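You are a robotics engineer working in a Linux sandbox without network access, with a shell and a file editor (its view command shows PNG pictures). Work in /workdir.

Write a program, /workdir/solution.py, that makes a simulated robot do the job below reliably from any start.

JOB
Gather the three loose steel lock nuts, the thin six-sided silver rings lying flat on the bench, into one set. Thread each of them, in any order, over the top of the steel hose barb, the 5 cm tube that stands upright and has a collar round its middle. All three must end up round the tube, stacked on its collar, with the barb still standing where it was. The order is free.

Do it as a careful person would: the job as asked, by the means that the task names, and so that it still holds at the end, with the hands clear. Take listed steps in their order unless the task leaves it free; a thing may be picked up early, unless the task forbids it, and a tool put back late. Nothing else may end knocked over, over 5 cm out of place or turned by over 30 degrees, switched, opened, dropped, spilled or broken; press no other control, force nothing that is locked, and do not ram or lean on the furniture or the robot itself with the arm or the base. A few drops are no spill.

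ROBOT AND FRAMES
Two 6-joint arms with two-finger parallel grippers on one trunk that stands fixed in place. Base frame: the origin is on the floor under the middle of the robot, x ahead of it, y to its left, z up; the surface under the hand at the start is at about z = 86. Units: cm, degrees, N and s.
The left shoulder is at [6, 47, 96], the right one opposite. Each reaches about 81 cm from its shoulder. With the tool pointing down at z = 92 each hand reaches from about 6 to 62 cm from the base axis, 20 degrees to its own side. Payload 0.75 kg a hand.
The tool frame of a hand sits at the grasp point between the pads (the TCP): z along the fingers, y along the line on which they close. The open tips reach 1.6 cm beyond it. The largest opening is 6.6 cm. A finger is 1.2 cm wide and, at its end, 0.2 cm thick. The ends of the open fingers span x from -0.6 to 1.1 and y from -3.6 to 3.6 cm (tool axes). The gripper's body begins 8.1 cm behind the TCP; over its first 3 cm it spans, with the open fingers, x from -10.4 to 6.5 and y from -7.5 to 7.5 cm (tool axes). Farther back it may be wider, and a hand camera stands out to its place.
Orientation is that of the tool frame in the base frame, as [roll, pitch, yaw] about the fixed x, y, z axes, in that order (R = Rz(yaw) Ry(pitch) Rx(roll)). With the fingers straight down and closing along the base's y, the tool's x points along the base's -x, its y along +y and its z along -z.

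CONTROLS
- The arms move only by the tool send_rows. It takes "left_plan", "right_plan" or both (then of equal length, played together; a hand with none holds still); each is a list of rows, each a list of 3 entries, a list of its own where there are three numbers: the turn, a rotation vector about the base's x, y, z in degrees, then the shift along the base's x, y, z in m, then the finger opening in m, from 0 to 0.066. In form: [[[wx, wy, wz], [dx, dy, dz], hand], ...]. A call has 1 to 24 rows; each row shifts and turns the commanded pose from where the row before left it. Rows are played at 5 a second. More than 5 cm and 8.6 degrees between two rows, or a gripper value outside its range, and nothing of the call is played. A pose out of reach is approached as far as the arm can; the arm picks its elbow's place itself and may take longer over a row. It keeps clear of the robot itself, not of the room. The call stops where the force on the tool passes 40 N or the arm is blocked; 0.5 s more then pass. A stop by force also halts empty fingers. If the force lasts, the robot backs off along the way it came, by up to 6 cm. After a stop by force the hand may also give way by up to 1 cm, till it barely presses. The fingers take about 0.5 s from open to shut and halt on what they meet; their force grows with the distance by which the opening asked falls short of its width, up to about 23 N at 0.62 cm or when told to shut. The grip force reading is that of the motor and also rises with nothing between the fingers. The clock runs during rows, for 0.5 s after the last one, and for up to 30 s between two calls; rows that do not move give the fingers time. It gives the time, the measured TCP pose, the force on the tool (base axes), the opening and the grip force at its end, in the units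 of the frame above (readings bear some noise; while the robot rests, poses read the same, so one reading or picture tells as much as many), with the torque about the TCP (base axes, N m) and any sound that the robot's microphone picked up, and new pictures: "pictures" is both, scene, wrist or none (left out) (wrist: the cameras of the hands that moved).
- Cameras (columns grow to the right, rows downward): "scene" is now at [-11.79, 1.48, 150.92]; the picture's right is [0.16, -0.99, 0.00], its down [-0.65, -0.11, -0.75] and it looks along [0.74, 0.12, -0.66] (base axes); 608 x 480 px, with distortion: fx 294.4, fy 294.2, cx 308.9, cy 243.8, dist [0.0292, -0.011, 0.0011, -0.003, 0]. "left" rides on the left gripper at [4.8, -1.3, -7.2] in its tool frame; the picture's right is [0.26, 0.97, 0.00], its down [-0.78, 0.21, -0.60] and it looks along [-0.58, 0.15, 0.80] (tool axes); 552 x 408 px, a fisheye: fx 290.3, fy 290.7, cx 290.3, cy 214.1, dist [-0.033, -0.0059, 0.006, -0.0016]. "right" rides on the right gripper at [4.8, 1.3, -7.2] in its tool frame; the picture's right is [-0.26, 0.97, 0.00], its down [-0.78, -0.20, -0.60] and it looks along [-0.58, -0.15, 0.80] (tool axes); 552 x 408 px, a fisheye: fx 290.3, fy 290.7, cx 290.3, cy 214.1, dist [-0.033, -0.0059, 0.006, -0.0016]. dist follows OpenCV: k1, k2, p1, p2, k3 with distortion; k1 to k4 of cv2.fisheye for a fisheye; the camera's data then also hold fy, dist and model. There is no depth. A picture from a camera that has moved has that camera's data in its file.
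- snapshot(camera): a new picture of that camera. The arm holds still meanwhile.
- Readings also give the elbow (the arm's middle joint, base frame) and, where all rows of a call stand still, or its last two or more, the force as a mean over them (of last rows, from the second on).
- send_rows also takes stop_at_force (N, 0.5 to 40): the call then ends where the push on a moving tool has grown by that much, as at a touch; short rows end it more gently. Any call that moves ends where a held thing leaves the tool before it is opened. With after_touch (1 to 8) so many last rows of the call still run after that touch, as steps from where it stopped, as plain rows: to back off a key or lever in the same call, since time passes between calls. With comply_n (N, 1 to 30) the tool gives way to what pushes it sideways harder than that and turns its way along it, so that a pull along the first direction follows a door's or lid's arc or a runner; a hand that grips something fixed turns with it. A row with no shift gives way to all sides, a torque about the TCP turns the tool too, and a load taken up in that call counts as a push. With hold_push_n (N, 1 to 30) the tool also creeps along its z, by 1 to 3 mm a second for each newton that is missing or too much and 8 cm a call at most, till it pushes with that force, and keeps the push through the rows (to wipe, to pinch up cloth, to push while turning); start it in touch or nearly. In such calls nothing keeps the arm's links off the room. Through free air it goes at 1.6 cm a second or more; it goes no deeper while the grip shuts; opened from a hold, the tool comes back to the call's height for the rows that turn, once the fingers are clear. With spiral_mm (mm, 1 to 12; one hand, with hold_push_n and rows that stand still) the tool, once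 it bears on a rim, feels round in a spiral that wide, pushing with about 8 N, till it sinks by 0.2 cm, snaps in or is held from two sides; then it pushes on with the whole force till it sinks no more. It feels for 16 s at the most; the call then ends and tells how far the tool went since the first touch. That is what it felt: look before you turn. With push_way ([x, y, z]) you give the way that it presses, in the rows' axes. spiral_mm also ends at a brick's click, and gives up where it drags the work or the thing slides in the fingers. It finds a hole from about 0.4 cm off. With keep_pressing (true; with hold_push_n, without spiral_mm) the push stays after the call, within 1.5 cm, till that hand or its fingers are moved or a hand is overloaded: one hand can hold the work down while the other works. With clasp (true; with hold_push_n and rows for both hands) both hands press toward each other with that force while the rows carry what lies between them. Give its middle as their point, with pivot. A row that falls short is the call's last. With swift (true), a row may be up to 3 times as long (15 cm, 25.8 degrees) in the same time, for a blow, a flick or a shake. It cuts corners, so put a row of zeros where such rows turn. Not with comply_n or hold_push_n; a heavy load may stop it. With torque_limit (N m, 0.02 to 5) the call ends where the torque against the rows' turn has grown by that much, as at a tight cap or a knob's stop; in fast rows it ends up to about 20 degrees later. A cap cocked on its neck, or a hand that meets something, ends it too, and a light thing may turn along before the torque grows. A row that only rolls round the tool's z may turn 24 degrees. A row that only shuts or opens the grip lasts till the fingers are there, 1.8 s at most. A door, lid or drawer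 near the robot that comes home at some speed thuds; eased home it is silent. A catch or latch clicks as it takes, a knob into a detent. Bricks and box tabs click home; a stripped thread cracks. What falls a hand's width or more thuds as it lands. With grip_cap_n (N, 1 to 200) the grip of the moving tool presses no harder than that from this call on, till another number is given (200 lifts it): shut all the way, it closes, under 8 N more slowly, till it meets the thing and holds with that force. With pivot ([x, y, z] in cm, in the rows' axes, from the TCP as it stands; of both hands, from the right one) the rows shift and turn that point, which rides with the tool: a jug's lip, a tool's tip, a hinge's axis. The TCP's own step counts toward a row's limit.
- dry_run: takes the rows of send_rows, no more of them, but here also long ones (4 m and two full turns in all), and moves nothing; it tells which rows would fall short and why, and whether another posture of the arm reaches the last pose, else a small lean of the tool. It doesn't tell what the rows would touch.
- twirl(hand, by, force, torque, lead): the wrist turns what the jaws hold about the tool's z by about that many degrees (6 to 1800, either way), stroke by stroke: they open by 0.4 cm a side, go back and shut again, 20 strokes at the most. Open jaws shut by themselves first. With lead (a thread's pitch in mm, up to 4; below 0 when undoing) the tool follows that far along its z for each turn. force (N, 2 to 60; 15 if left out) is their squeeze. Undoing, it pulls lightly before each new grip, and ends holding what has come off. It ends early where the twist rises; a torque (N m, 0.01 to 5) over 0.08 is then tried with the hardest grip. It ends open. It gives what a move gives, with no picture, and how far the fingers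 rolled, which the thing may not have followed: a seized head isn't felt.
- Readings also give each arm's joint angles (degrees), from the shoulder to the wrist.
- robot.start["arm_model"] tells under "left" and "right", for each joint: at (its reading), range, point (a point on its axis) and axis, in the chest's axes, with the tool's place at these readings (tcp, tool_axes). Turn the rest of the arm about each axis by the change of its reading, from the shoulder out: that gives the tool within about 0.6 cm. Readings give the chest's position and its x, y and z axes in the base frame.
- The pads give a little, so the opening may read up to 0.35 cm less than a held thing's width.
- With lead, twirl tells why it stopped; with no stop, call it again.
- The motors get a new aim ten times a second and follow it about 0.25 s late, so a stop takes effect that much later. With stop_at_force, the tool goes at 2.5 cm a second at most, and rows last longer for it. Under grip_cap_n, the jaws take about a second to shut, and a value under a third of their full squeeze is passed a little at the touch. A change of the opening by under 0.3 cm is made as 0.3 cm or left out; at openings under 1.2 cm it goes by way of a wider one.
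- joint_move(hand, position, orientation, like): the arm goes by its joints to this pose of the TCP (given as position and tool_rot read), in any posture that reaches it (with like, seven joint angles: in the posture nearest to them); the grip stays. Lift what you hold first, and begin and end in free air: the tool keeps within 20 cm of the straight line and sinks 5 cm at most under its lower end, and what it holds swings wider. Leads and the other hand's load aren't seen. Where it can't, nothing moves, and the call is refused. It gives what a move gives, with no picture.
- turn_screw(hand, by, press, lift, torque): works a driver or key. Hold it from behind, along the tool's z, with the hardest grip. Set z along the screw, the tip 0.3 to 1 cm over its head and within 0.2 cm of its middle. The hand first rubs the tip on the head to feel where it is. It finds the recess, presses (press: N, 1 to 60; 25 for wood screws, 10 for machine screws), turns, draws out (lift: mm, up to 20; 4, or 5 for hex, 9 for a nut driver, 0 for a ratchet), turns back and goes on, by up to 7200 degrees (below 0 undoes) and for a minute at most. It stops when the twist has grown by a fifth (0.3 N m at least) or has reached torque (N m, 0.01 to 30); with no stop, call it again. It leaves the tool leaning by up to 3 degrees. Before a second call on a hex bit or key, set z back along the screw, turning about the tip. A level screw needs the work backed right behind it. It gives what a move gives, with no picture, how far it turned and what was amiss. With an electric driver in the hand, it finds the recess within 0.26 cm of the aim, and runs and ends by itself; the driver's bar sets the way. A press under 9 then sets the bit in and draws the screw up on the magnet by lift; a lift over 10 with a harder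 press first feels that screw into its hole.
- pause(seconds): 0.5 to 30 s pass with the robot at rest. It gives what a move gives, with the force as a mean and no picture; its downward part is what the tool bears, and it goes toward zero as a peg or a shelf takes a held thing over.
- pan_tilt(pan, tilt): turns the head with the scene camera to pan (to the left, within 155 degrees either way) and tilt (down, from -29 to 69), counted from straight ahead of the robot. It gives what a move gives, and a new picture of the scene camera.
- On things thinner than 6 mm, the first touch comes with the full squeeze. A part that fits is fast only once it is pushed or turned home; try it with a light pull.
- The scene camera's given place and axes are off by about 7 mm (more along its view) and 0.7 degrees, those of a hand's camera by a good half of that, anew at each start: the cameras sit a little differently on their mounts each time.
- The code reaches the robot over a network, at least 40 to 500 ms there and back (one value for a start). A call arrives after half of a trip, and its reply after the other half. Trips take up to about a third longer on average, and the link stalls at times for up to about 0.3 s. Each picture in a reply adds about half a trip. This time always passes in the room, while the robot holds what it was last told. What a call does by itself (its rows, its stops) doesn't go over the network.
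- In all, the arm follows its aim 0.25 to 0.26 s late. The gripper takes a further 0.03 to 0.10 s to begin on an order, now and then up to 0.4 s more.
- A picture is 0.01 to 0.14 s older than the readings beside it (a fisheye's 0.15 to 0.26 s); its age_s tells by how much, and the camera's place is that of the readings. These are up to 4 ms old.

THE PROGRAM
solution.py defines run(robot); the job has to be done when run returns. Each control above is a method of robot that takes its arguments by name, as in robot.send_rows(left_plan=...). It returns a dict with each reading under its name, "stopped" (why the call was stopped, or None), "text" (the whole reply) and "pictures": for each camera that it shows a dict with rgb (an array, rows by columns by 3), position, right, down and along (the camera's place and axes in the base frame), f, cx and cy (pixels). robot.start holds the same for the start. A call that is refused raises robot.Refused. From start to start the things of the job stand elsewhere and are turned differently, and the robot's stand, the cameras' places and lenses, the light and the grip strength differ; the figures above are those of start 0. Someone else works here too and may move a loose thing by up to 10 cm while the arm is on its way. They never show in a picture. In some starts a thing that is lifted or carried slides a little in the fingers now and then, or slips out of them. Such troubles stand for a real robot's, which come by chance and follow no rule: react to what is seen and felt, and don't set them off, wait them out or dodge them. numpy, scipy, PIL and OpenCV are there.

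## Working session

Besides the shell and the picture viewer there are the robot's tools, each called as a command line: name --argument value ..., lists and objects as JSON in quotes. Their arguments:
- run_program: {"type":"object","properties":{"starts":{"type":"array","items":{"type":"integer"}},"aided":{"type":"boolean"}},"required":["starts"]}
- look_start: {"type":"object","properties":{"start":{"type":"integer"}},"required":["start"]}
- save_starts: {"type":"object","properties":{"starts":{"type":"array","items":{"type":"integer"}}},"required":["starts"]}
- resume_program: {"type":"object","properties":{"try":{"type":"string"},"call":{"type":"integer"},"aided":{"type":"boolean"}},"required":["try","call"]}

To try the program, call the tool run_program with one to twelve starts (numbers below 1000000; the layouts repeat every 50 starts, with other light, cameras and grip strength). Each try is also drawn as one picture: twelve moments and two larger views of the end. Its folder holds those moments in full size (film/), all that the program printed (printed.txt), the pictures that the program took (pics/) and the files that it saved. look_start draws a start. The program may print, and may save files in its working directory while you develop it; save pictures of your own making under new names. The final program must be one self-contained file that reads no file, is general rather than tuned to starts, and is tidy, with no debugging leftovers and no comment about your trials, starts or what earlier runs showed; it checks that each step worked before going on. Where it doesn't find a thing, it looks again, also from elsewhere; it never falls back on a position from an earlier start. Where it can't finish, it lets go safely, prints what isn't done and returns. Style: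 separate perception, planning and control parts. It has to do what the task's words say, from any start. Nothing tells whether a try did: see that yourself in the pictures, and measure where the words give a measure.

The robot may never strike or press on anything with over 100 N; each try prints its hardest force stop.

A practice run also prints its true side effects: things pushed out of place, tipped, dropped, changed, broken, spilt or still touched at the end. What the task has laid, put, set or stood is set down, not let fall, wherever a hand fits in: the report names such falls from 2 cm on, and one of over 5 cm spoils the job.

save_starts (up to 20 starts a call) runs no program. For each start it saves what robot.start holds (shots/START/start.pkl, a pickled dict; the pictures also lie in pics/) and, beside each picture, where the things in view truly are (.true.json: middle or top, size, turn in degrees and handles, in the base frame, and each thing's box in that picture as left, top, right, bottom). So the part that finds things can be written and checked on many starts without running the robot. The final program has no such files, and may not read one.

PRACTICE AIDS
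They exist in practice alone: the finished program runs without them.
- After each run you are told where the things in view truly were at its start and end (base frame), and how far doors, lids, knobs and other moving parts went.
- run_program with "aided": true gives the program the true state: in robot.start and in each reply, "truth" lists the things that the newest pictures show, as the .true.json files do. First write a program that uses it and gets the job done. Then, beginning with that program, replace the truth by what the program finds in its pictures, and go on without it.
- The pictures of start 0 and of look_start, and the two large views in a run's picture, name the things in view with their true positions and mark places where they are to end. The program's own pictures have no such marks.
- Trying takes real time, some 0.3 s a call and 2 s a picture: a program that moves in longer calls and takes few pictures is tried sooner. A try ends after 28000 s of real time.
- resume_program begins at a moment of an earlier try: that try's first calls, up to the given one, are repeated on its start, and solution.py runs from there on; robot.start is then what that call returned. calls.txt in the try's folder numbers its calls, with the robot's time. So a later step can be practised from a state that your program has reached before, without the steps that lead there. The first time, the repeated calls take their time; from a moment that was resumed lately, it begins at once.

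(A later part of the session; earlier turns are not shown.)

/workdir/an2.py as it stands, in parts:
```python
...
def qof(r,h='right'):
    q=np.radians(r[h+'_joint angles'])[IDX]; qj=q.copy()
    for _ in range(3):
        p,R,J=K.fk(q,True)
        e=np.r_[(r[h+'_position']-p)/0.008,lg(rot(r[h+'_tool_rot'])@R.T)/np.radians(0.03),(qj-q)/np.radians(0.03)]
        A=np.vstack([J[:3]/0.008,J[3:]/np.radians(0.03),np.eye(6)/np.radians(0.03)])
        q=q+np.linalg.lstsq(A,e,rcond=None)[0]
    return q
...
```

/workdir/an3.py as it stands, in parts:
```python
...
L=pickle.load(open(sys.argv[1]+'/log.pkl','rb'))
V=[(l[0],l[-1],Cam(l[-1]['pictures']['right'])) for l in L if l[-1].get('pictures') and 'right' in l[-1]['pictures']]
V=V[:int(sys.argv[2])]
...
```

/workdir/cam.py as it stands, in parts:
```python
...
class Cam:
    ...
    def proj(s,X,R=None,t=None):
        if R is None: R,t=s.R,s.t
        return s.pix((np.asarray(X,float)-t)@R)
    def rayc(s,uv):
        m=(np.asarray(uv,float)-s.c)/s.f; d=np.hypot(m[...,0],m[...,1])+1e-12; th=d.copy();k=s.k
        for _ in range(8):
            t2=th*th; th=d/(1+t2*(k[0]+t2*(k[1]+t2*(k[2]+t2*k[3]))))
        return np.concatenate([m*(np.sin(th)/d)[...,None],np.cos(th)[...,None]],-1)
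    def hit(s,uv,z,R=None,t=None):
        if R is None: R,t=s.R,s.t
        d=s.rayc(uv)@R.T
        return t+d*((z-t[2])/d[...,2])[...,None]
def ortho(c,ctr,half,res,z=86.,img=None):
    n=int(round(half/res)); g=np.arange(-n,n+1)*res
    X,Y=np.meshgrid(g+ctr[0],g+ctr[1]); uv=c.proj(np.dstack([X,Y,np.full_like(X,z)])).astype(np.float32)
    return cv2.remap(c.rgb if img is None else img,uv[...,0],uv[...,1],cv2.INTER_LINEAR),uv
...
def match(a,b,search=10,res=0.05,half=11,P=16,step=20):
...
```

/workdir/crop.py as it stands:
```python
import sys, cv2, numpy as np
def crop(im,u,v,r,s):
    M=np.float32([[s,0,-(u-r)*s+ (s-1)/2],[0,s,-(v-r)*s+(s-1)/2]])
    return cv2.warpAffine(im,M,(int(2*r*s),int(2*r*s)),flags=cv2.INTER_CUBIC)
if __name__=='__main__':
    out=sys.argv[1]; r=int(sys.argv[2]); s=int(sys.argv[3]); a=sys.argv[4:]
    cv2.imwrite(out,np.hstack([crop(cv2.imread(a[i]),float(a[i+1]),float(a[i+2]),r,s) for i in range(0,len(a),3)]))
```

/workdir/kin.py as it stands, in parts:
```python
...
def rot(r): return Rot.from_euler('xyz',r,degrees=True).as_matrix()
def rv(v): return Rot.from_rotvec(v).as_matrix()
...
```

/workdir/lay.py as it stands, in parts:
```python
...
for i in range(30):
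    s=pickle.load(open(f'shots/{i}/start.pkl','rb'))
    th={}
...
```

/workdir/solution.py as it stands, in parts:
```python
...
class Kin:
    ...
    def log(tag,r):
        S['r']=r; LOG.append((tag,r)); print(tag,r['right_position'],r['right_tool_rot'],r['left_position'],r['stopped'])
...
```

View /workdir/v/a.png

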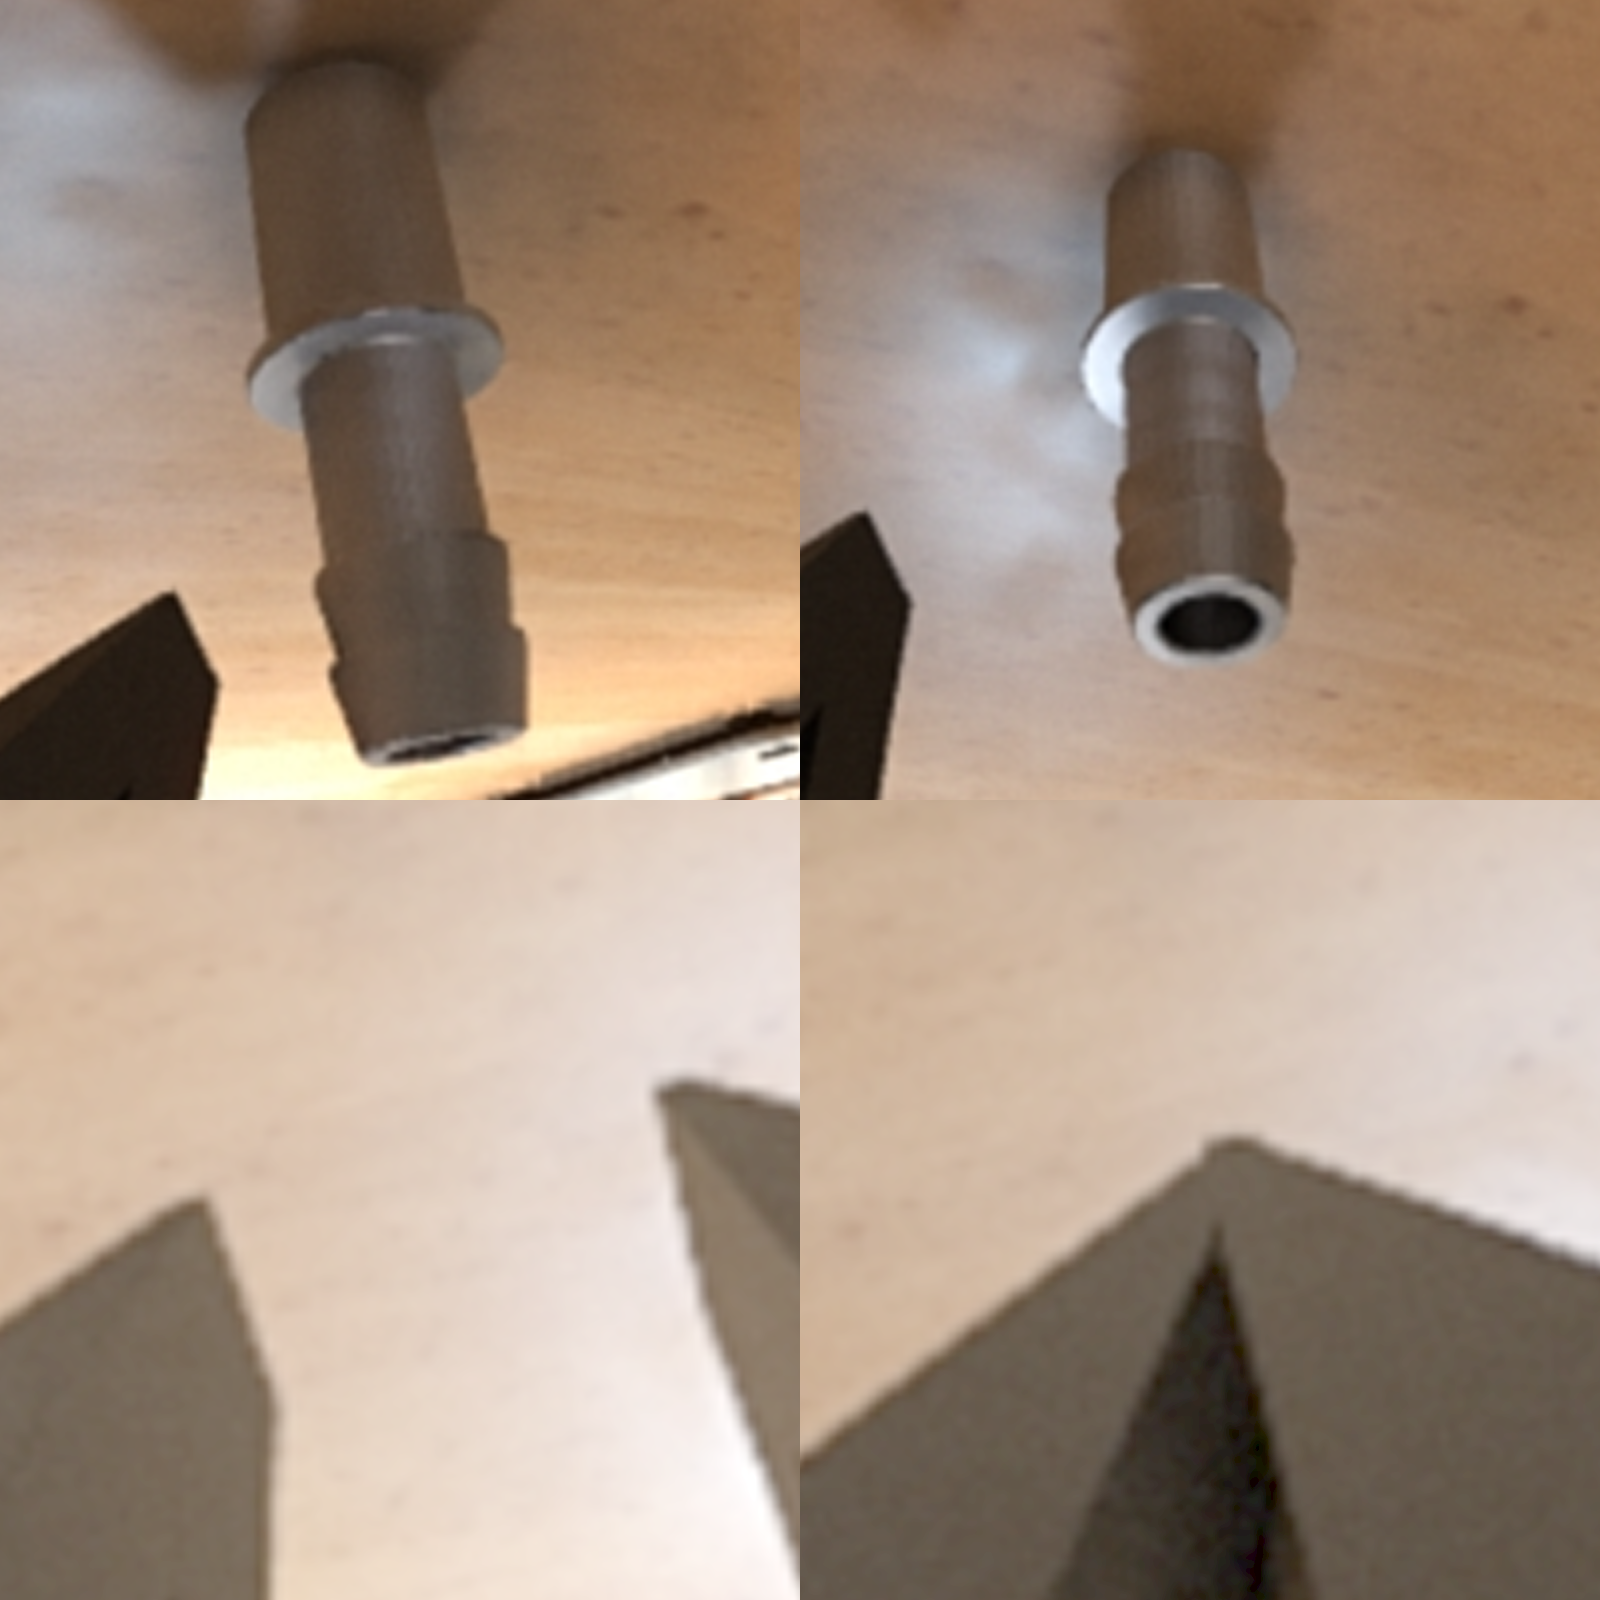

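```bash
cd /workdir; cat > fing.py <<'E'
import pickle, numpy as np, cv2, json
from cam import *
from scipy.optimize import least_squares
from scipy.ndimage import map_coordinates
np.set_printoptions(precision=3,suppress=True,linewidth=200)
def loadpic(path):
    p=json.load(open(path.replace('.png','.json'))); p['rgb']=cv2.imread(path)[...,::-1].copy(); return p
data=[]
for i in range(30):
    s=pickle.load(open(f'shots/{i}/start.pkl','rb'))
    for h in('left','right'):
        if (i,h)==(28,'left'): continue
        c=Cam(s['pictures'][h]); Rt=rot(s[h+'_tool_rot']); c.t=Rt.T@(c.t-s[h+'_position']); c.R=Rt.T@c.R
        data.append((i,h,c,s[h+'_width']))
for d in data[:6]: print(d[0],d[1],d[2].t,d[2].R[:,2],d[2].f,d[2].c,d[2].k,d[3])
def lines(m,w):
    xa,xb,z,th,sx2,sy2,sx3,sy3=m; P=[];T=[]
    for s in(-1,1):
        y=s*w/2
        A=np.array([xa,y,z]);B=np.array([xb,y,z]);A2=np.array([xa,y+s*th,z])
        for a,d,rng,sg in[(A,B-A,np.linspace(.2,.8,8),1),(B,np.array([sx2,s*sy2,-1]),np.linspace(.3,3,14),1),(A2,np.array([sx3,s*sy3,-1]),np.linspace(.3,2.5,14),-1)]:
            P+=list(a+rng[:,None]*d); T+=[d*sg*s]*len(rng)
    return np.array(P),np.array(T)
def pose(c,x): return rv(np.radians(x[3:]))@c.R,c.t+x[:3]
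def find(c,x,m,w,reach):
    P,T=lines(m,w); R,t=pose(c,x); u=c.proj(P,R,t); tg=c.proj(P+T*.01,R,t)-u; tg/=np.linalg.norm(tg,axis=1)[:,None]
    n=np.c_[-tg[:,1],tg[:,0]]; k=np.arange(-reach,reach+.01,.25)
    g=cv2.GaussianBlur(c.rgb.astype(np.float32).mean(2),(0,0),.7)
    S=u[:,None]+k[None,:,None]*n[:,None]; f=lambda S: map_coordinates(g,[S[...,1],S[...,0]],order=1)
    a,b=f(S+n[:,None]*.75),f(S-n[:,None]*.75); D=a-b
    j=np.clip(D.argmax(1),1,len(k)-2); r=np.arange(len(u)); den=D[r,j-1]+D[r,j+1]-2*D[r,j]
    o=k[j]+.25*np.clip((D[r,j-1]-D[r,j+1])/(2*np.minimum(den,-1e-6)),-1,1)
    return u+o[:,None]*n,n,D[r,j]
m=np.array([.45,-.45,1.6,.15,-.15,0,.4,.2]); X=np.zeros((len(data),6)); sig=np.array([.3,.3,.3,.4,.4,.4])
for it,reach in enumerate([18,14,8,4,3,3]):
    O=[find(c,X[k],m,w,reach) for k,(i,h,c,w) in enumerate(data)]
    def r1(k,x,m):
        i,h,c,w=data[k]; return np.r_[((c.proj(lines(m,w)[0],*pose(c,x))-O[k][0])*O[k][1]).sum(1)/.5]
    for _ in range(4):
        H=np.eye(8)*1e-3;H[2,2]=1e6;g=np.zeros(8);st=[];E=[]
        for k in range(len(data)):
            z=np.r_[X[k],m]; r=r1(k,z[:6],z[6:]); w=1/np.sqrt(1+(r/(reach/2))**2); E.append(np.median(abs(r))*.5)
            J=np.array([(r1(k,(z+e)[:6],(z+e)[6:])-r)/1e-4 for e in np.eye(14)*1e-4]).T*w[:,None]; r=r*w
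            A=J[:,:6].T@J[:,:6]+np.diag(sig**-2); B=J[:,:6].T@J[:,6:]; a=J[:,:6].T@r+X[k]/sig**2
            H+=J[:,6:].T@J[:,6:]-B.T@np.linalg.solve(A,B); g+=J[:,6:].T@r-B.T@np.linalg.solve(A,a); st.append((A,B,a))
        dm=-np.linalg.solve(H,g); m=m+dm
        for k,(A,B,a) in enumerate(st): X[k]-=np.linalg.solve(A,a+B@dm)
    print(m,np.mean(E),np.max(E))
for h in('left','right'):
    Y=X[[d[1]==h for d in data]]; print(h,Y.mean(0),Y.std(0),abs(Y).max(0))
c=data[1][2]; im=cv2.resize(c.rgb[...,::-1],None,fx=3,fy=3,interpolation=cv2.INTER_CUBIC)
for u in c.proj(lines(m,6.6)[0],*pose(c,X[1])): cv2.circle(im,tuple(np.round(u*3+1).astype(int)),1,(0,255,0),-1)
cv2.imwrite('v/a.png',im[300:1000,300:1500])
E
python3 fing.py
```

```text
0 left [ 4.779 -1.242 -7.31 ] [-0.578  0.153  0.802] [290.3 290.7] [290.3 214.1] [-0.033 -0.006  0.006 -0.002] 6.6
0 right [ 4.831  1.174 -7.249] [-0.578 -0.152  0.802] [290.3 290.7] [290.3 214.1] [-0.033 -0.006  0.006 -0.002] 6.6
1 left [ 4.771 -1.326 -7.309] [-0.577  0.153  0.802] [290.3 290.7] [290.3 214.1] [-0.033 -0.006  0.006 -0.002] 6.6
1 right [ 4.928  1.217 -7.235] [-0.577 -0.152  0.802] [290.3 290.7] [290.3 214.1] [-0.033 -0.006  0.006 -0.002] 6.6
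2 left [ 4.861 -1.266 -7.318] [-0.577  0.154  0.802] [290.3 290.7] [290.3 214.1] [-0.033 -0.006  0.006 -0.002] 6.61
2 right [ 4.768  1.344 -7.24 ] [-0.577 -0.151  0.802] [290.3 290.7] [290.3 214.1] [-0.033 -0.006  0.006 -0.002] 6.61
[ 0.877 -0.161  1.6   -0.002 -0.309  0.068  0.243  0.43 ] 0.4994224670487653 6.347873151925307
[ 0.825 -0.156  1.6    0.237 -0.35   0.092  0.205  0.413] 0.15718611309127734 2.7572996906279474
[ 0.805 -0.153  1.6    0.27  -0.353  0.094  0.208  0.403] 0.11671584394049506 1.6612871501708837
[ 0.814 -0.155  1.6    0.236 -0.351  0.094  0.208  0.408] 0.10646311994068786 1.2475467778988374
[ 0.819 -0.155  1.6    0.22  -0.35   0.094  0.206  0.414] 0.10999889195145356 1.5126987647448304
[ 0.826 -0.153  1.6    0.203 -0.348  0.093  0.207  0.413] 0.105413354049918 1.3998072791167193
left [ 0.036  0.041 -0.048 -0.084  0.048  0.004] [0.265 0.261 0.394 0.159 0.202 0.23 ] [0.705 0.568 0.859 0.391 0.662 0.456]
right [-0.034 -0.005 -0.012 -0.112 -0.061  0.107] [0.324 0.295 0.472 0.463 0.214 0.808] [0.754 0.696 1.192 2.238 0.671 4.19 ]
```

View /workdir/v/a.png

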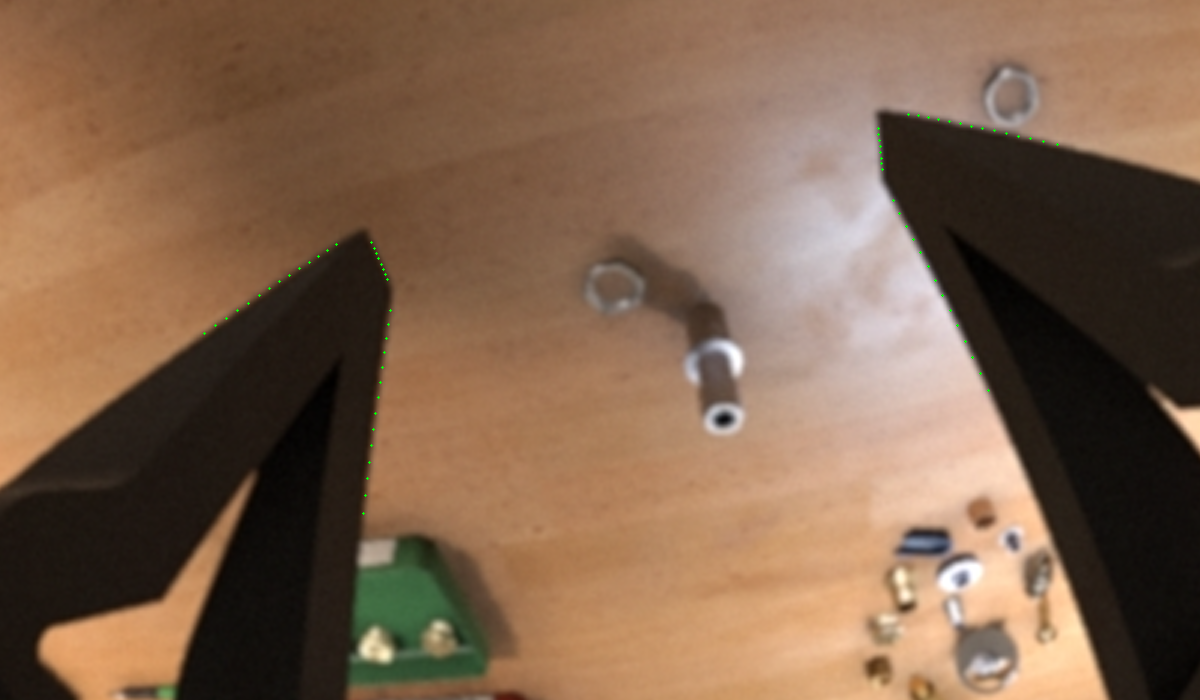

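```bash
cd /workdir; python3 - <<'E'
import re
s=open('fing.py').read()
s=s.replace("for d in data[:6]: print(d[0],d[1],d[2].t,d[2].R[:,2],d[2].f,d[2].c,d[2].k,d[3])","print({(tuple(d[2].f),tuple(d[2].c),tuple(d[2].k)) for d in data})")
s=s.replace("xa,xb,z,th,sx2,sy2,sx3,sy3=m","xa,xb,z,th,sx2,sy2,sx3,sy3,zb=m").replace("B=np.array([xb,y,z])","B=np.array([xb,y,zb])")
s=s.replace("m=np.array([.45,-.45,1.6,.15,-.15,0,.4,.2])","m=np.array([.826,-.153,1.6,.2,-.348,.093,.207,.413,1.6])").replace("np.eye(8)*1e-3;H[2,2]=1e6;g=np.zeros(8)","np.eye(9)*1e-3;g=np.zeros(9)").replace("np.eye(14)","np.eye(15)")
s=s.replace("for it,reach in enumerate([18,14,8,4,3,3]):","""for k,(i,h,c,w) in enumerate(data):
    P,T=lines(m,w); u=c.proj(P); tg=c.proj(P+T*.01)-u; tg/=np.linalg.norm(tg,axis=1)[:,None]; n=np.c_[-tg[:,1],tg[:,0]]
    g=np.log(cv2.GaussianBlur(c.rgb.astype(np.float32).mean(2),(0,0),1.5)+20); f=lambda S: map_coordinates(g,[S[...,1],S[...,0]],order=1)
    G=np.stack(np.meshgrid(*[np.arange(-1.2,1.21,.1)]*3),-1).reshape(-1,3)
    U=c.proj(P[None]-G[:,None]); X[k,:3]=G[(f(U+2*n)-f(U-2*n)).sum(1).argmax()]
for it,reach in enumerate([6,4,3,3]):""")
open('fing.py','w').write(s)
E
python3 fing.py
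cat > ba2.py <<'E'
import numpy as np, sys, glob, json, cv2, pickle
from cam import *
np.set_printoptions(precision=3,suppress=True,linewidth=200)
def loadpic(path):
    p=json.load(open(path.replace('.png','.json'))); p['rgb']=cv2.imread(path)[...,::-1].copy(); return p
F=sorted(glob.glob(sys.argv[1]+'/pics/*_right.png'))[1:int(sys.argv[2])]
C=[Cam(loadpic(f)) for f in F]; N=len(C)
R0=[c.R.copy() for c in C]; t0=[c.t.copy() for c in C]; f0=C[0].f.copy();c0=C[0].c.copy();k0=C[0].k.copy()
pairs=[(i,i+1) for i in range(N-1)]+[(i,i+2) for i in range(N-2)]+[(2,i) for i in range(5,N)]
x=np.zeros(N*6+4); FREE=float(sys.argv[3])
def seti(y):
    for c in C: c.f=f0*(1+y[0]/100); c.c=c0+y[1:3]; c.k=k0+[y[3]/100,0,0,0]
for it in range(4):
    M=[(i,j)+match(C[i],C[j],search=[22,10,4,3][it]) for i,j in pairs]
    M=[m for m in M if len(m[2])>15]
    for k in range(6):
        H=np.zeros((6*N+4,)*2); g=np.zeros(6*N+4); X=x[:-4].reshape(N,6); E=[]
        for (i,j,ua,ub) in M:
            def f(z):
                seti(z[12:]); Ri,ti=rv(np.radians(z[3:6]))@R0[i],t0[i]+z[:3]; Rj,tj=rv(np.radians(z[9:12]))@R0[j],t0[j]+z[6:9]
                return (C[j].proj(C[i].hit(ua,86,Ri,ti),Rj,tj)-ub).ravel()
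            z=np.r_[X[i],X[j],x[-4:]]; r0=f(z); e=np.hypot(r0[::2],r0[1::2]); E+=list(e); ww=np.repeat(1/np.sqrt(1+(e/max(.3,[4,1,.3,.3][it]*.7**k))**2),2)
            J=np.array([(f(z+1e-4*e_)-r0)/1e-4 for e_ in np.eye(16)]).T*ww[:,None]
            ix=np.r_[6*i:6*i+6,6*j:6*j+6,6*N:6*N+4]; H[np.ix_(ix,ix)]+=J.T@J; g[ix]+=J.T@(r0*ww)
        W=np.diag(np.r_[np.tile([.3,.3,.3,.03,.03,.03],N)**2*.1,[(1e-3 if FREE and it>0 else 1e8)]*4])
        W[:-4,:-4]+=np.kron(np.eye(N)-1/N,np.diag([1,1,1,.1,.1,.1])**2)
        x=x-np.linalg.solve(H+W,g+W@x)
    seti(x[-4:])
    for i in range(N): C[i].R,C[i].t=rv(np.radians(x[6*i+3:6*i+6]))@R0[i],t0[i]+x[6*i:6*i+3]
    print('matches',np.mean([len(m[2]) for m in M]),len(M),'med err',np.median(E),x[-4:])
for i in range(N): print(F[i][-13:],t0[i],x[6*i:6*i+6])
pickle.dump((F,C),open(sys.argv[1]+'/ba.pkl','wb'))
E
time python3 ba2.py runs/006_start8 24 1
```

```text
{((np.float64(290.3), np.float64(290.7)), (np.float64(290.3), np.float64(214.1)), (np.float64(-0.033), np.float64(-0.0059), np.float64(0.006), np.float64(-0.0016)))}
[ 0.843 -0.141  1.631  0.19  -0.347  0.092  0.206  0.415  1.638] 0.08451341213566324 0.17718381799436442
[ 0.846 -0.141  1.632  0.18  -0.344  0.091  0.207  0.412  1.637] 0.08296519394731372 0.11998571348556157
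[ 0.843 -0.142  1.632  0.187 -0.344  0.091  0.208  0.409  1.637] 0.08239654913310596 0.12041820857815067
[ 0.844 -0.142  1.632  0.186 -0.344  0.091  0.208  0.409  1.637] 0.08300449787662119 0.12021052057231472
left [ 0.047  0.043 -0.015 -0.065  0.053 -0.004] [0.264 0.263 0.394 0.156 0.2   0.233] [0.692 0.576 0.825 0.347 0.644 0.496]
right [-0.046 -0.006  0.014 -0.054 -0.051 -0.027] [0.359 0.295 0.461 0.242 0.186 0.279] [0.887 0.69  1.229 0.459 0.513 0.612]
matches 117.0 61 med err 0.17279746712336283 [-0.  0.  0. -0.]
matches 117.75409836065573 61 med err 0.138916472658202 [ 0.093  0.727  0.121 -0.106]
matches 126.08196721311475 61 med err 0.1402027140796799 [ 0.146  0.773  0.169 -0.109]
matches 125.08196721311475 61 med err 0.13976653724949736 [ 0.137  0.752  0.115 -0.117]
001_right.png [ 26.6   -7.01 107.63] [ 0.007 -0.062 -0.591 -0.418 -2.84  -2.706]
002_right.png [ 26.71  -6.84 105.12] [-0.002 -0.059 -0.626 -0.355 -2.819 -2.513]
003_right.png [ 26.66  -6.86 102.07] [ 0.025 -0.085 -0.655 -0.338 -2.785 -2.297]
005_right.png [ 26.64  -6.9  100.11] [ 0.016 -0.099 -0.702 -0.306 -2.73  -2.178]
006_right.png [26.63 -6.91 98.13] [ 0.008 -0.107 -0.752 -0.301 -2.712 -2.055]
007_right.png [25.66 -8.94 99.4 ] [ 0.136  0.064 -0.588  0.193 -2.5   -1.89 ]
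009_right.png [ 25.44 -11.63  96.39] [ 0.153  0.268 -0.45   0.538 -1.732 -1.374]
010_right.png [ 25.42 -13.59  94.59] [ 0.069  0.483 -0.273  0.825 -0.883 -0.697]
011_right.png [ 25.77 -13.41  92.5 ] [-0.122  0.594 -0.124  1.056 -0.049  0.214]
013_right.png [ 27.88 -14.54  99.62] [ 0.065  0.381 -0.414 -0.099 -1.168 -1.754]
014_right.png [ 30.44 -13.24 101.71] [-0.03   0.399 -0.488 -0.564 -1.974 -2.331]
015_right.png [ 29.02 -10.02 102.71] [-0.037  0.134 -0.666 -0.725 -2.845 -2.591]
017_right.png [ 27.99  -7.86 103.85] [-0.029 -0.028 -0.774 -0.898 -2.818 -2.626]
018_right.png [ 26.15 -12.64 103.52] [-0.034 -0.203 -0.66  -0.581 -2.774 -2.23 ]
019_right.png [ 25.72 -18.84 102.07] [-0.072 -0.314 -0.66  -0.759 -2.63  -2.018]
021_right.png [ 25.59 -18.98 100.32] [-0.063 -0.325 -0.653 -0.63  -2.528 -1.884]
022_right.png [ 25.52 -19.08  98.35] [-0.059 -0.317 -0.698 -0.607 -2.467 -1.752]
023_right.png [ 25.48 -19.82  97.34] [-0.03  -0.294 -0.689 -0.522 -2.356 -1.682]
025_right.png [ 24.7  -22.12  96.31] [ 0.069 -0.089 -0.57  -0.069 -1.97  -1.474]
026_right.png [ 24.79 -25.08  94.68] [ 0.068  0.16  -0.38   0.176 -1.045 -1.045]
027_right.png [ 27.26 -20.78  98.99] [-0.09  -0.28  -0.796 -1.316 -2.502 -1.897]
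029_right.png [ 25.72 -19.82 101.17] [-0.031 -0.271 -0.669 -0.742 -2.482 -1.96 ]
031_right.png [ 28.    -5.16 107.45] [ 0.037 -0.041 -0.585 -0.352 -2.832 -2.823]
real	0m45.217s
user	0m38.941s
sys	0m7.438s
```

```bash
cd /workdir; cat > dims.py <<'E'
import pickle, numpy as np, cv2
from cam import *
from crop import crop
from scipy.ndimage import map_coordinates
from scipy.optimize import least_squares
np.set_printoptions(precision=3,suppress=True,linewidth=200)
F,C=pickle.load(open('runs/006_start8/ba.pkl','rb'))
def edges(c,P,T,reach,pol):
    u=c.proj(P); tg=c.proj(P+T*.01)-u; tg/=np.linalg.norm(tg,axis=1)[:,None]; n=np.c_[-tg[:,1],tg[:,0]]
    k=np.arange(-reach,reach+.01,.25); S=u[:,None]+k[None,:,None]*n[:,None]
    im=c.rgb.astype(np.float32)
    f=lambda S: np.stack([map_coordinates(im[...,ch],[S[...,1],S[...,0]],order=3) for ch in range(3)],-1)
    D=np.linalg.norm(f(S+n[:,None]*.6)-f(S-n[:,None]*.6),axis=-1)
    j=np.clip(D.argmax(1),1,len(k)-2); r=np.arange(len(u)); den=D[r,j-1]+D[r,j+1]-2*D[r,j]
    o=k[j]+.25*np.clip((D[r,j-1]-D[r,j+1])/(2*np.minimum(den,-1e-6)),-1,1)
    return u+o[:,None]*n,n,D[r,j]
def circ(ctr,r,a): return np.c_[ctr[0]+r*np.cos(a),ctr[1]+r*np.sin(a),np.full(len(a),ctr[2])],np.c_[-np.sin(a),np.cos(a),0*a]
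# bore centre by hand-free search
def model(m,c):
    x,y,zt,rb,rt,zc,rc,rr,rs,rf=m; az=np.arctan2(c.t[1]-y,c.t[0]-x); a=np.linspace(0,2*np.pi,32,endpoint=False)
    L=[circ([x,y,zt],rb,a),circ([x,y,zt],rt,a),circ([x,y,zc],rc,az+np.r_[np.linspace(.9,1.9,8),-np.linspace(.9,1.9,8)])]
    if np.hypot(c.t[0]-x,c.t[1]-y)>0.7*(c.t[2]-zt):
      D=np.hypot(c.t[0]-x,c.t[1]-y)
      for r,zs in[(rs,np.linspace(89,89.6,4)),(rf,np.linspace(86.6,88,5))]:
        for s in(-1,1):
            b=az+s*np.arccos(r/D); L.append((np.c_[np.full(len(zs),x+r*np.cos(b)),np.full(len(zs),y+r*np.sin(b)),zs],np.tile([0,0,1.],(len(zs),1))))
    return np.vstack([l[0] for l in L]),np.vstack([l[1] for l in L])
# initial: triangulate from two hand-picked pixels
V=C[:13]
def tri(obs):
    A=np.zeros((3,3));b=np.zeros(3)
    for c,uv in obs:
        d=c.R@c.rayc(np.array(uv,float)); M=np.eye(3)-np.outer(d,d);A+=M;b+=M@c.t
    return np.linalg.solve(A,b)
p=tri([(C[6],[282-100+410/4,150-100+620/4]),(C[8],[255-100+442/4,130-100+744/4]),(C[0],[293.5,103.5])]); print(p)
m=np.array([p[0],p[1],p[2],.33,.5,88.6,.9,.6,.52,.7])
for reach in[2.5,2,1.5,1.5]:
    O=[edges(c,*model(m,c),reach,0) for c in V]
    f=lambda m: np.concatenate([((c.proj(model(m,c)[0])-o[0])*o[1]).sum(1)*np.minimum(o[2]/30,1) for c,o in zip(V,O)])
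    r=least_squares(f,m,loss='soft_l1',f_scale=.3); m=r.x; print(m,np.median(abs(r.fun)))
for c,o,fn in zip(V,O,F):
    def g(d):
        P=model(m,c)[0]+d; return (((c.proj(P)-o[0])*o[1]).sum(1)*np.minimum(o[2]/30,1))[:80]
    d=least_squares(g,np.zeros(3),loss='soft_l1',f_scale=.3).x; print(fn[-13:],'single view shift mm',d*10)
T=[]
for i in[4,6,8]:
    c=C[i]; u0=c.proj([m[0],m[1],88.8]); im=crop(c.rgb[...,::-1].copy(),*u0,100,3)
    P=np.vstack([model(m,c)[0]]+[circ([m[0],m[1],z],.6,np.linspace(0,6.28,40))[0] for z in(90.45,89.8)])
    for u in c.proj(P): cv2.circle(im,tuple(np.round((u-u0+100)*3+1).astype(int)),1,(0,255,0),-1)
    T.append(im[:,120:480])
cv2.imwrite('v/a.png',cv2.resize(np.hstack(T),None,fx=1.5,fy=1.5))
T=[cv2.resize(ortho(C[i],ctr,1.6,.02,86.4)[0][...,::-1],None,fx=2,fy=2) for i,ctr in[(13,(30.6,-20.1)),(14,(30.6,-20.1)),(15,(33.8,-15.9)),(17,(33.8,-15.9)),(18,(33.8,-15.9)),(20,(33.8,-15.9))]]
cv2.imwrite('v/b.png',np.hstack(T))
E
python3 dims.py
```

```text
[31.574 -8.338 91.169]
[31.571 -8.353 91.185  0.362  0.405 88.506  0.906  1.781  0.564  0.735] 0.3255994400530006
[31.576 -8.358 91.187  0.364  0.364 88.499  0.91   1.334  0.564  0.737] 0.22793043174438737
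[ 31.577  -8.358  91.184   0.363   0.363  88.5     0.91  919.85    0.565   0.737] 0.23113327727107008
[  31.577   -8.358   91.184    0.363    0.363   88.501    0.91  1849.01     0.565    0.737] 0.23085117764526997
001_right.png single view shift mm [ 0.182 -0.058 -0.758]
002_right.png single view shift mm [ 0.017  0.034 -0.08 ]
003_right.png single view shift mm [ 0.307  0.027 -0.732]
005_right.png single view shift mm [-0.335  0.106  0.644]
006_right.png single view shift mm [ 0.239  0.022 -0.448]
007_right.png single view shift mm [-0.339 -0.086  0.424]
009_right.png single view shift mm [-0.011 -0.072  0.07 ]
010_right.png single view shift mm [ 1.163  0.879 -0.719]
011_right.png single view shift mm [-0.445 -0.302  0.324]
013_right.png single view shift mm [ 0.315  0.269 -0.617]
014_right.png single view shift mm [ 0.089  0.067 -0.469]
015_right.png single view shift mm [-0.301 -0.174  1.411]
017_right.png single view shift mm [-0.049 -0.034  0.182]
```

View /workdir/v/a.png

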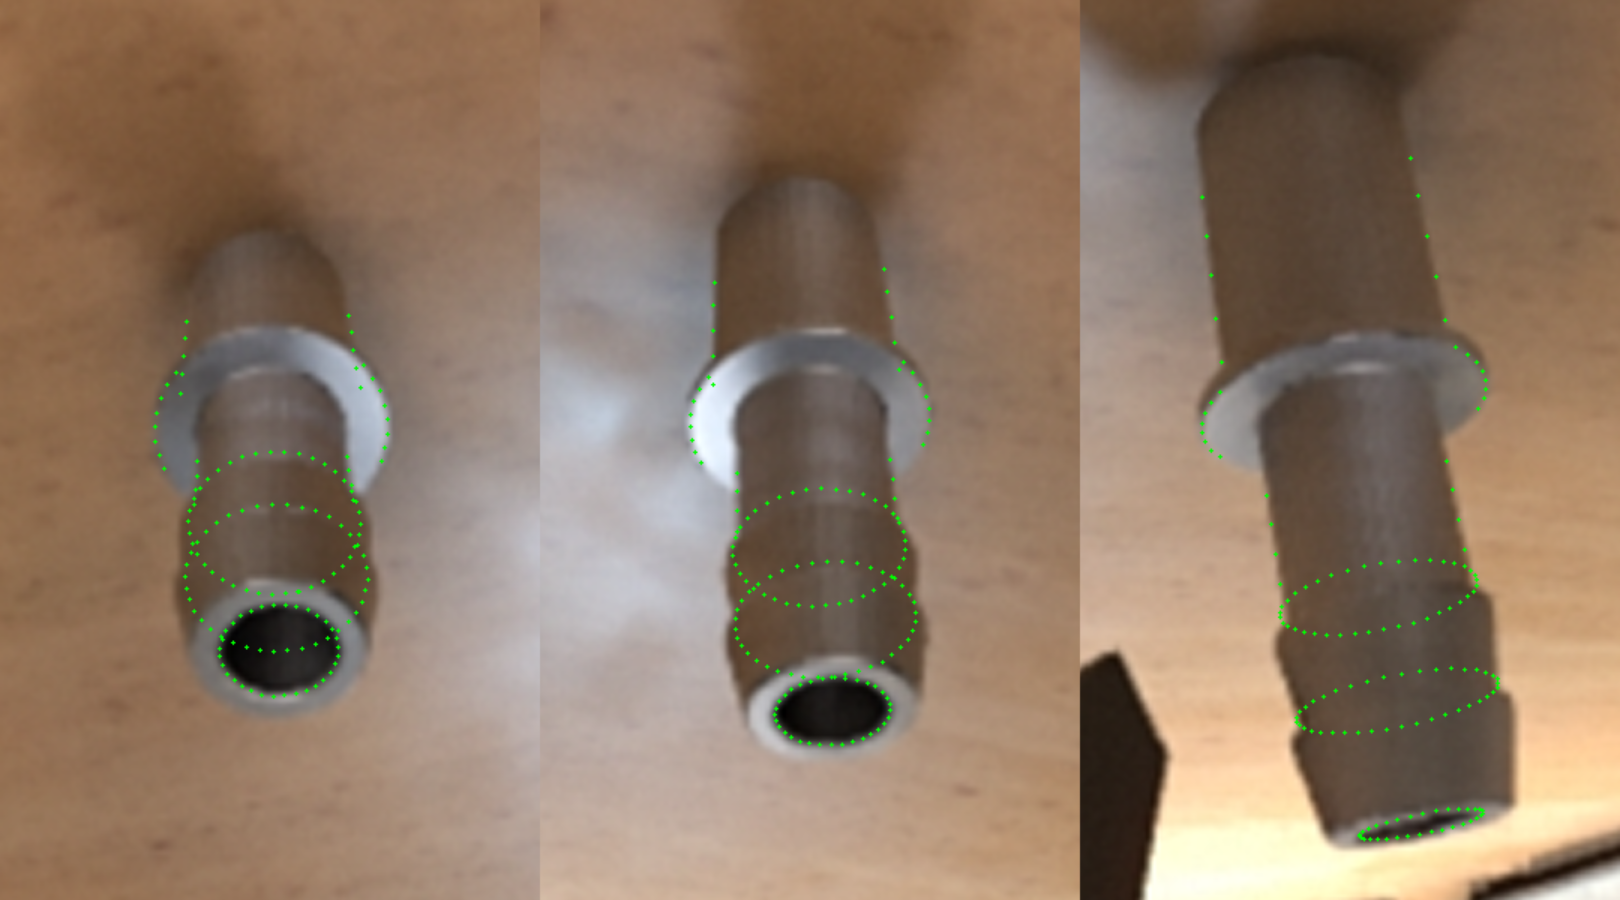

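View /workdir/v/b.png

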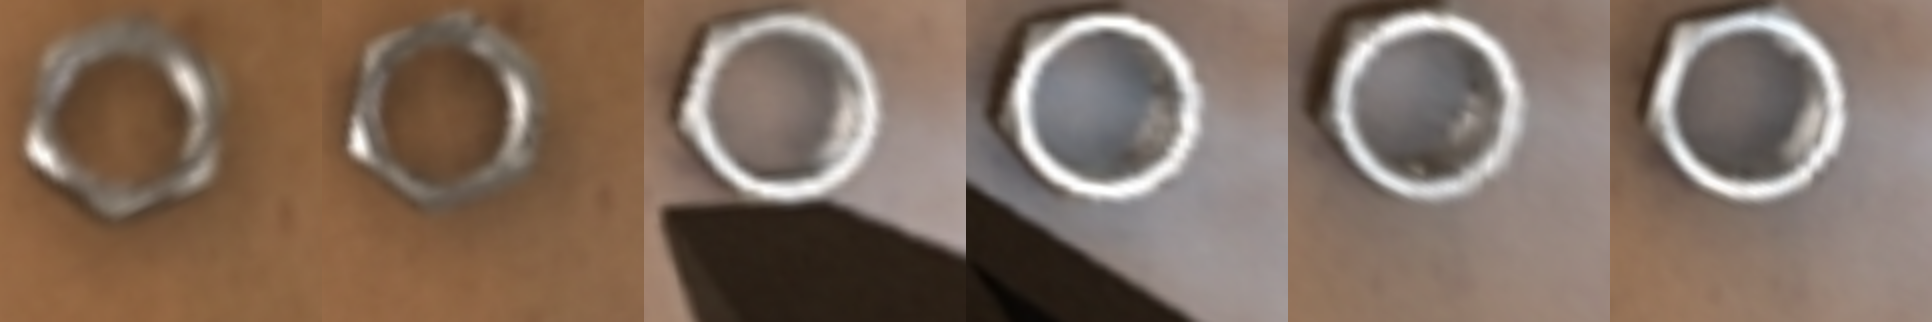

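```bash
cd /workdir; cat > lay2.py <<'E'
import pickle, json, numpy as np
from collections import defaultdict
from kin import *
A=defaultdict(list)
def tilt(p,h,z):
    r=np.hypot(p[0]-6,p[1]-(47 if h==0 else -47))
    for t in range(0,60):
        if np.hypot(r-21.6*np.sin(np.radians(t)),z+21.6*np.cos(np.radians(t))-96)<58.3: return t
    return 99
for i in range(30):
    th={}
    for c in ['scene','left','right']:
        for t in json.load(open(f'shots/{i}/pics/000_{c}.true.json'))['things']: th[(t['name'],tuple(t['centre']))]=t
    for (n,c),t in th.items(): A[n].append(c)
    b=[c for n,c in th if 'barb' in n][0]; N=[c for n,c in th if 'lock nut' in n]
    print(i,'barb',[tilt(b,h,95) for h in(0,1)],'nuts',[[tilt(n,h,90) for h in(0,1)] for n in N],'dist',[round(float(np.hypot(n[0]-b[0],n[1]-b[1])),1) for n in N])
for n,c in A.items(): c=np.array(c); print(n,len(c),c.min(0),c.max(0))
s=pickle.load(open('shots/0/start.pkl','rb')); P=np.array(s['arm_model']['right']['point']); print(np.linalg.norm(np.diff(P,axis=0),axis=1))
E
python3 lay2.py
```

```text
0 barb [37, 1] nuts [[0, 36], [37, 0], [1, 8]] dist [31.2, 3.4, 12.6]
1 barb [12, 5] nuts [[0, 44], [5, 0], [0, 33]] dist [18.2, 14.9, 24.0]
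2 barb [0, 19] nuts [[10, 33], [99, 0], [0, 0]] dist [20.8, 36.0, 8.8]
3 barb [0, 0] nuts [[0, 12], [22, 0], [0, 47]] dist [14.3, 12.7, 24.4]
4 barb [2, 25] nuts [[0, 8], [25, 0], [0, 32]] dist [5.0, 25.7, 8.9]
5 barb [32, 0] nuts [[5, 12], [99, 0], [0, 16]] dist [12.9, 13.3, 17.5]
6 barb [0, 16] nuts [[0, 0], [5, 0], [0, 10]] dist [8.9, 14.3, 11.8]
7 barb [38, 20] nuts [[0, 32], [24, 0], [0, 0]] dist [25.7, 24.9, 23.8]
8 barb [16, 0] nuts [[0, 30], [41, 0], [0, 24]] dist [21.3, 12.1, 21.6]
9 barb [3, 0] nuts [[0, 99], [10, 3], [0, 0]] dist [39.8, 18.9, 11.0]
10 barb [28, 0] nuts [[14, 6], [99, 0], [0, 5]] dist [15.6, 15.9, 24.3]
11 barb [16, 0] nuts [[0, 2], [34, 0], [0, 15]] dist [14.5, 11.0, 18.8]
12 barb [0, 29] nuts [[0, 0], [30, 0], [0, 8]] dist [12.2, 29.2, 10.8]
13 barb [12, 16] nuts [[0, 23], [0, 0], [0, 21]] dist [18.9, 15.7, 22.9]
14 barb [0, 0] nuts [[0, 44], [39, 0], [0, 43]] dist [21.7, 28.3, 19.8]
15 barb [8, 0] nuts [[0, 24], [0, 0], [0, 22]] dist [21.7, 11.0, 22.6]
16 barb [31, 16] nuts [[0, 36], [37, 0], [8, 0]] dist [17.1, 24.0, 16.4]
17 barb [0, 25] nuts [[0, 0], [13, 2], [0, 8]] dist [14.4, 9.5, 16.8]
18 barb [23, 0] nuts [[0, 44], [35, 0], [0, 14]] dist [27.9, 5.9, 13.1]
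19 barb [16, 0] nuts [[0, 99], [20, 0], [0, 27]] dist [31.4, 14.2, 27.2]
20 barb [30, 3] nuts [[0, 99], [7, 0], [0, 38]] dist [27.7, 13.3, 25.1]
21 barb [4, 32] nuts [[0, 52], [3, 0], [0, 11]] dist [8.1, 15.0, 17.0]
22 barb [31, 0] nuts [[0, 32], [21, 0], [0, 0]] dist [31.6, 4.0, 16.9]
23 barb [0, 7] nuts [[0, 17], [25, 0], [0, 1]] dist [8.1, 16.3, 8.1]
24 barb [12, 12] nuts [[0, 44], [20, 0], [0, 44]] dist [16.7, 11.8, 24.3]
25 barb [0, 54] nuts [[0, 53], [1, 0], [0, 11]] dist [7.5, 19.0, 18.2]
26 barb [33, 0] nuts [[13, 44], [2, 0], [0, 49]] dist [23.6, 12.2, 29.7]
27 barb [0, 16] nuts [[0, 20], [50, 0], [0, 26]] dist [4.3, 31.7, 7.9]
28 barb [0, 3] nuts [[0, 56], [47, 0], [11, 0]] dist [26.0, 29.9, 16.2]
29 barb [0, 39] nuts [[0, 21], [5, 0], [0, 46]] dist [5.3, 14.4, 6.2]
steel lock nut 90 [ 21.1 -29.   86.2] [52.9 31.8 86.2]
steel hose barb 30 [ 21.8 -13.7  88.6] [51.8 17.4 88.6]
bronze bush 22 [53.3 -4.  86.5] [58.3  6.  86.5]
blue plastic cradle 30 [54.4 -6.6 86.4] [59.4  3.4 86.4]
threaded brass nipple 32 [52.6 -7.7 86.9] [62.1 55.  87.3]
brass nozzle 79 [ 54.7 -34.9  86.7] [65.6  1.6 87.1]
green tray for passed parts 25 [ 52.5 -32.5  87.1] [ 57.5 -22.5  87.1]
white flanged bearing 21 [55.9 -2.1 86.4] [60.9  7.9 86.4]
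white plastic roller 30 [57.4 -4.7 86.5] [62.4  5.3 86.5]
threaded nickel sleeve 16 [60.3 -4.8 86.7] [65.3  5.2 86.7]
nickel pipe union 25 [58.8 -0.4 86.7] [63.8  9.6 86.7]
parts scale tare button 25 [48.9 26.  87.9] [53.9 36.  87.9]
brass fork contact 24 [57.5  1.8 86.6] [62.5 11.8 86.6]
parts scale 9 [57.5 31.5 86.9] [62.5 41.5 86.9]
knurled brass screw 5 [63.5  0.8 86.5] [68.5 10.8 86.5]
steel cam spindle 2 [64.5 -2.7 87.5] [69.5  7.3 87.5]
red tray for rejects 1 [ 65.5 -27.5  87.1] [ 65.5 -27.5  87.1]
steel tray for unwashed parts 3 [54.5 51.5 86.9] [54.5 61.5 86.9]
sponge 3 [40.  58.  87.6] [40.  68.  87.6]
grey counting tray 2 [71.  27.5 86.9] [71.  27.5 86.9]
slotted brass collet 2 [64.5 -3.6 86.6] [69.5  1.4 86.6]
measuring jug 1 [34.  86.5 93.2] [34.  86.5 93.2]
drip tray 1 [52.5 75.  86.7] [52.5 75.  86.7]
timer of the cleaner 1 [66.1 72.2 92.3] [66.1 72.2 92.3]
degreaser spray trigger 1 [ 72.   60.6 104. ] [ 72.   60.6 104. ]
[ 4.81        0.         30.58092543 20.00048499 10.00426909 10.48107342]
```

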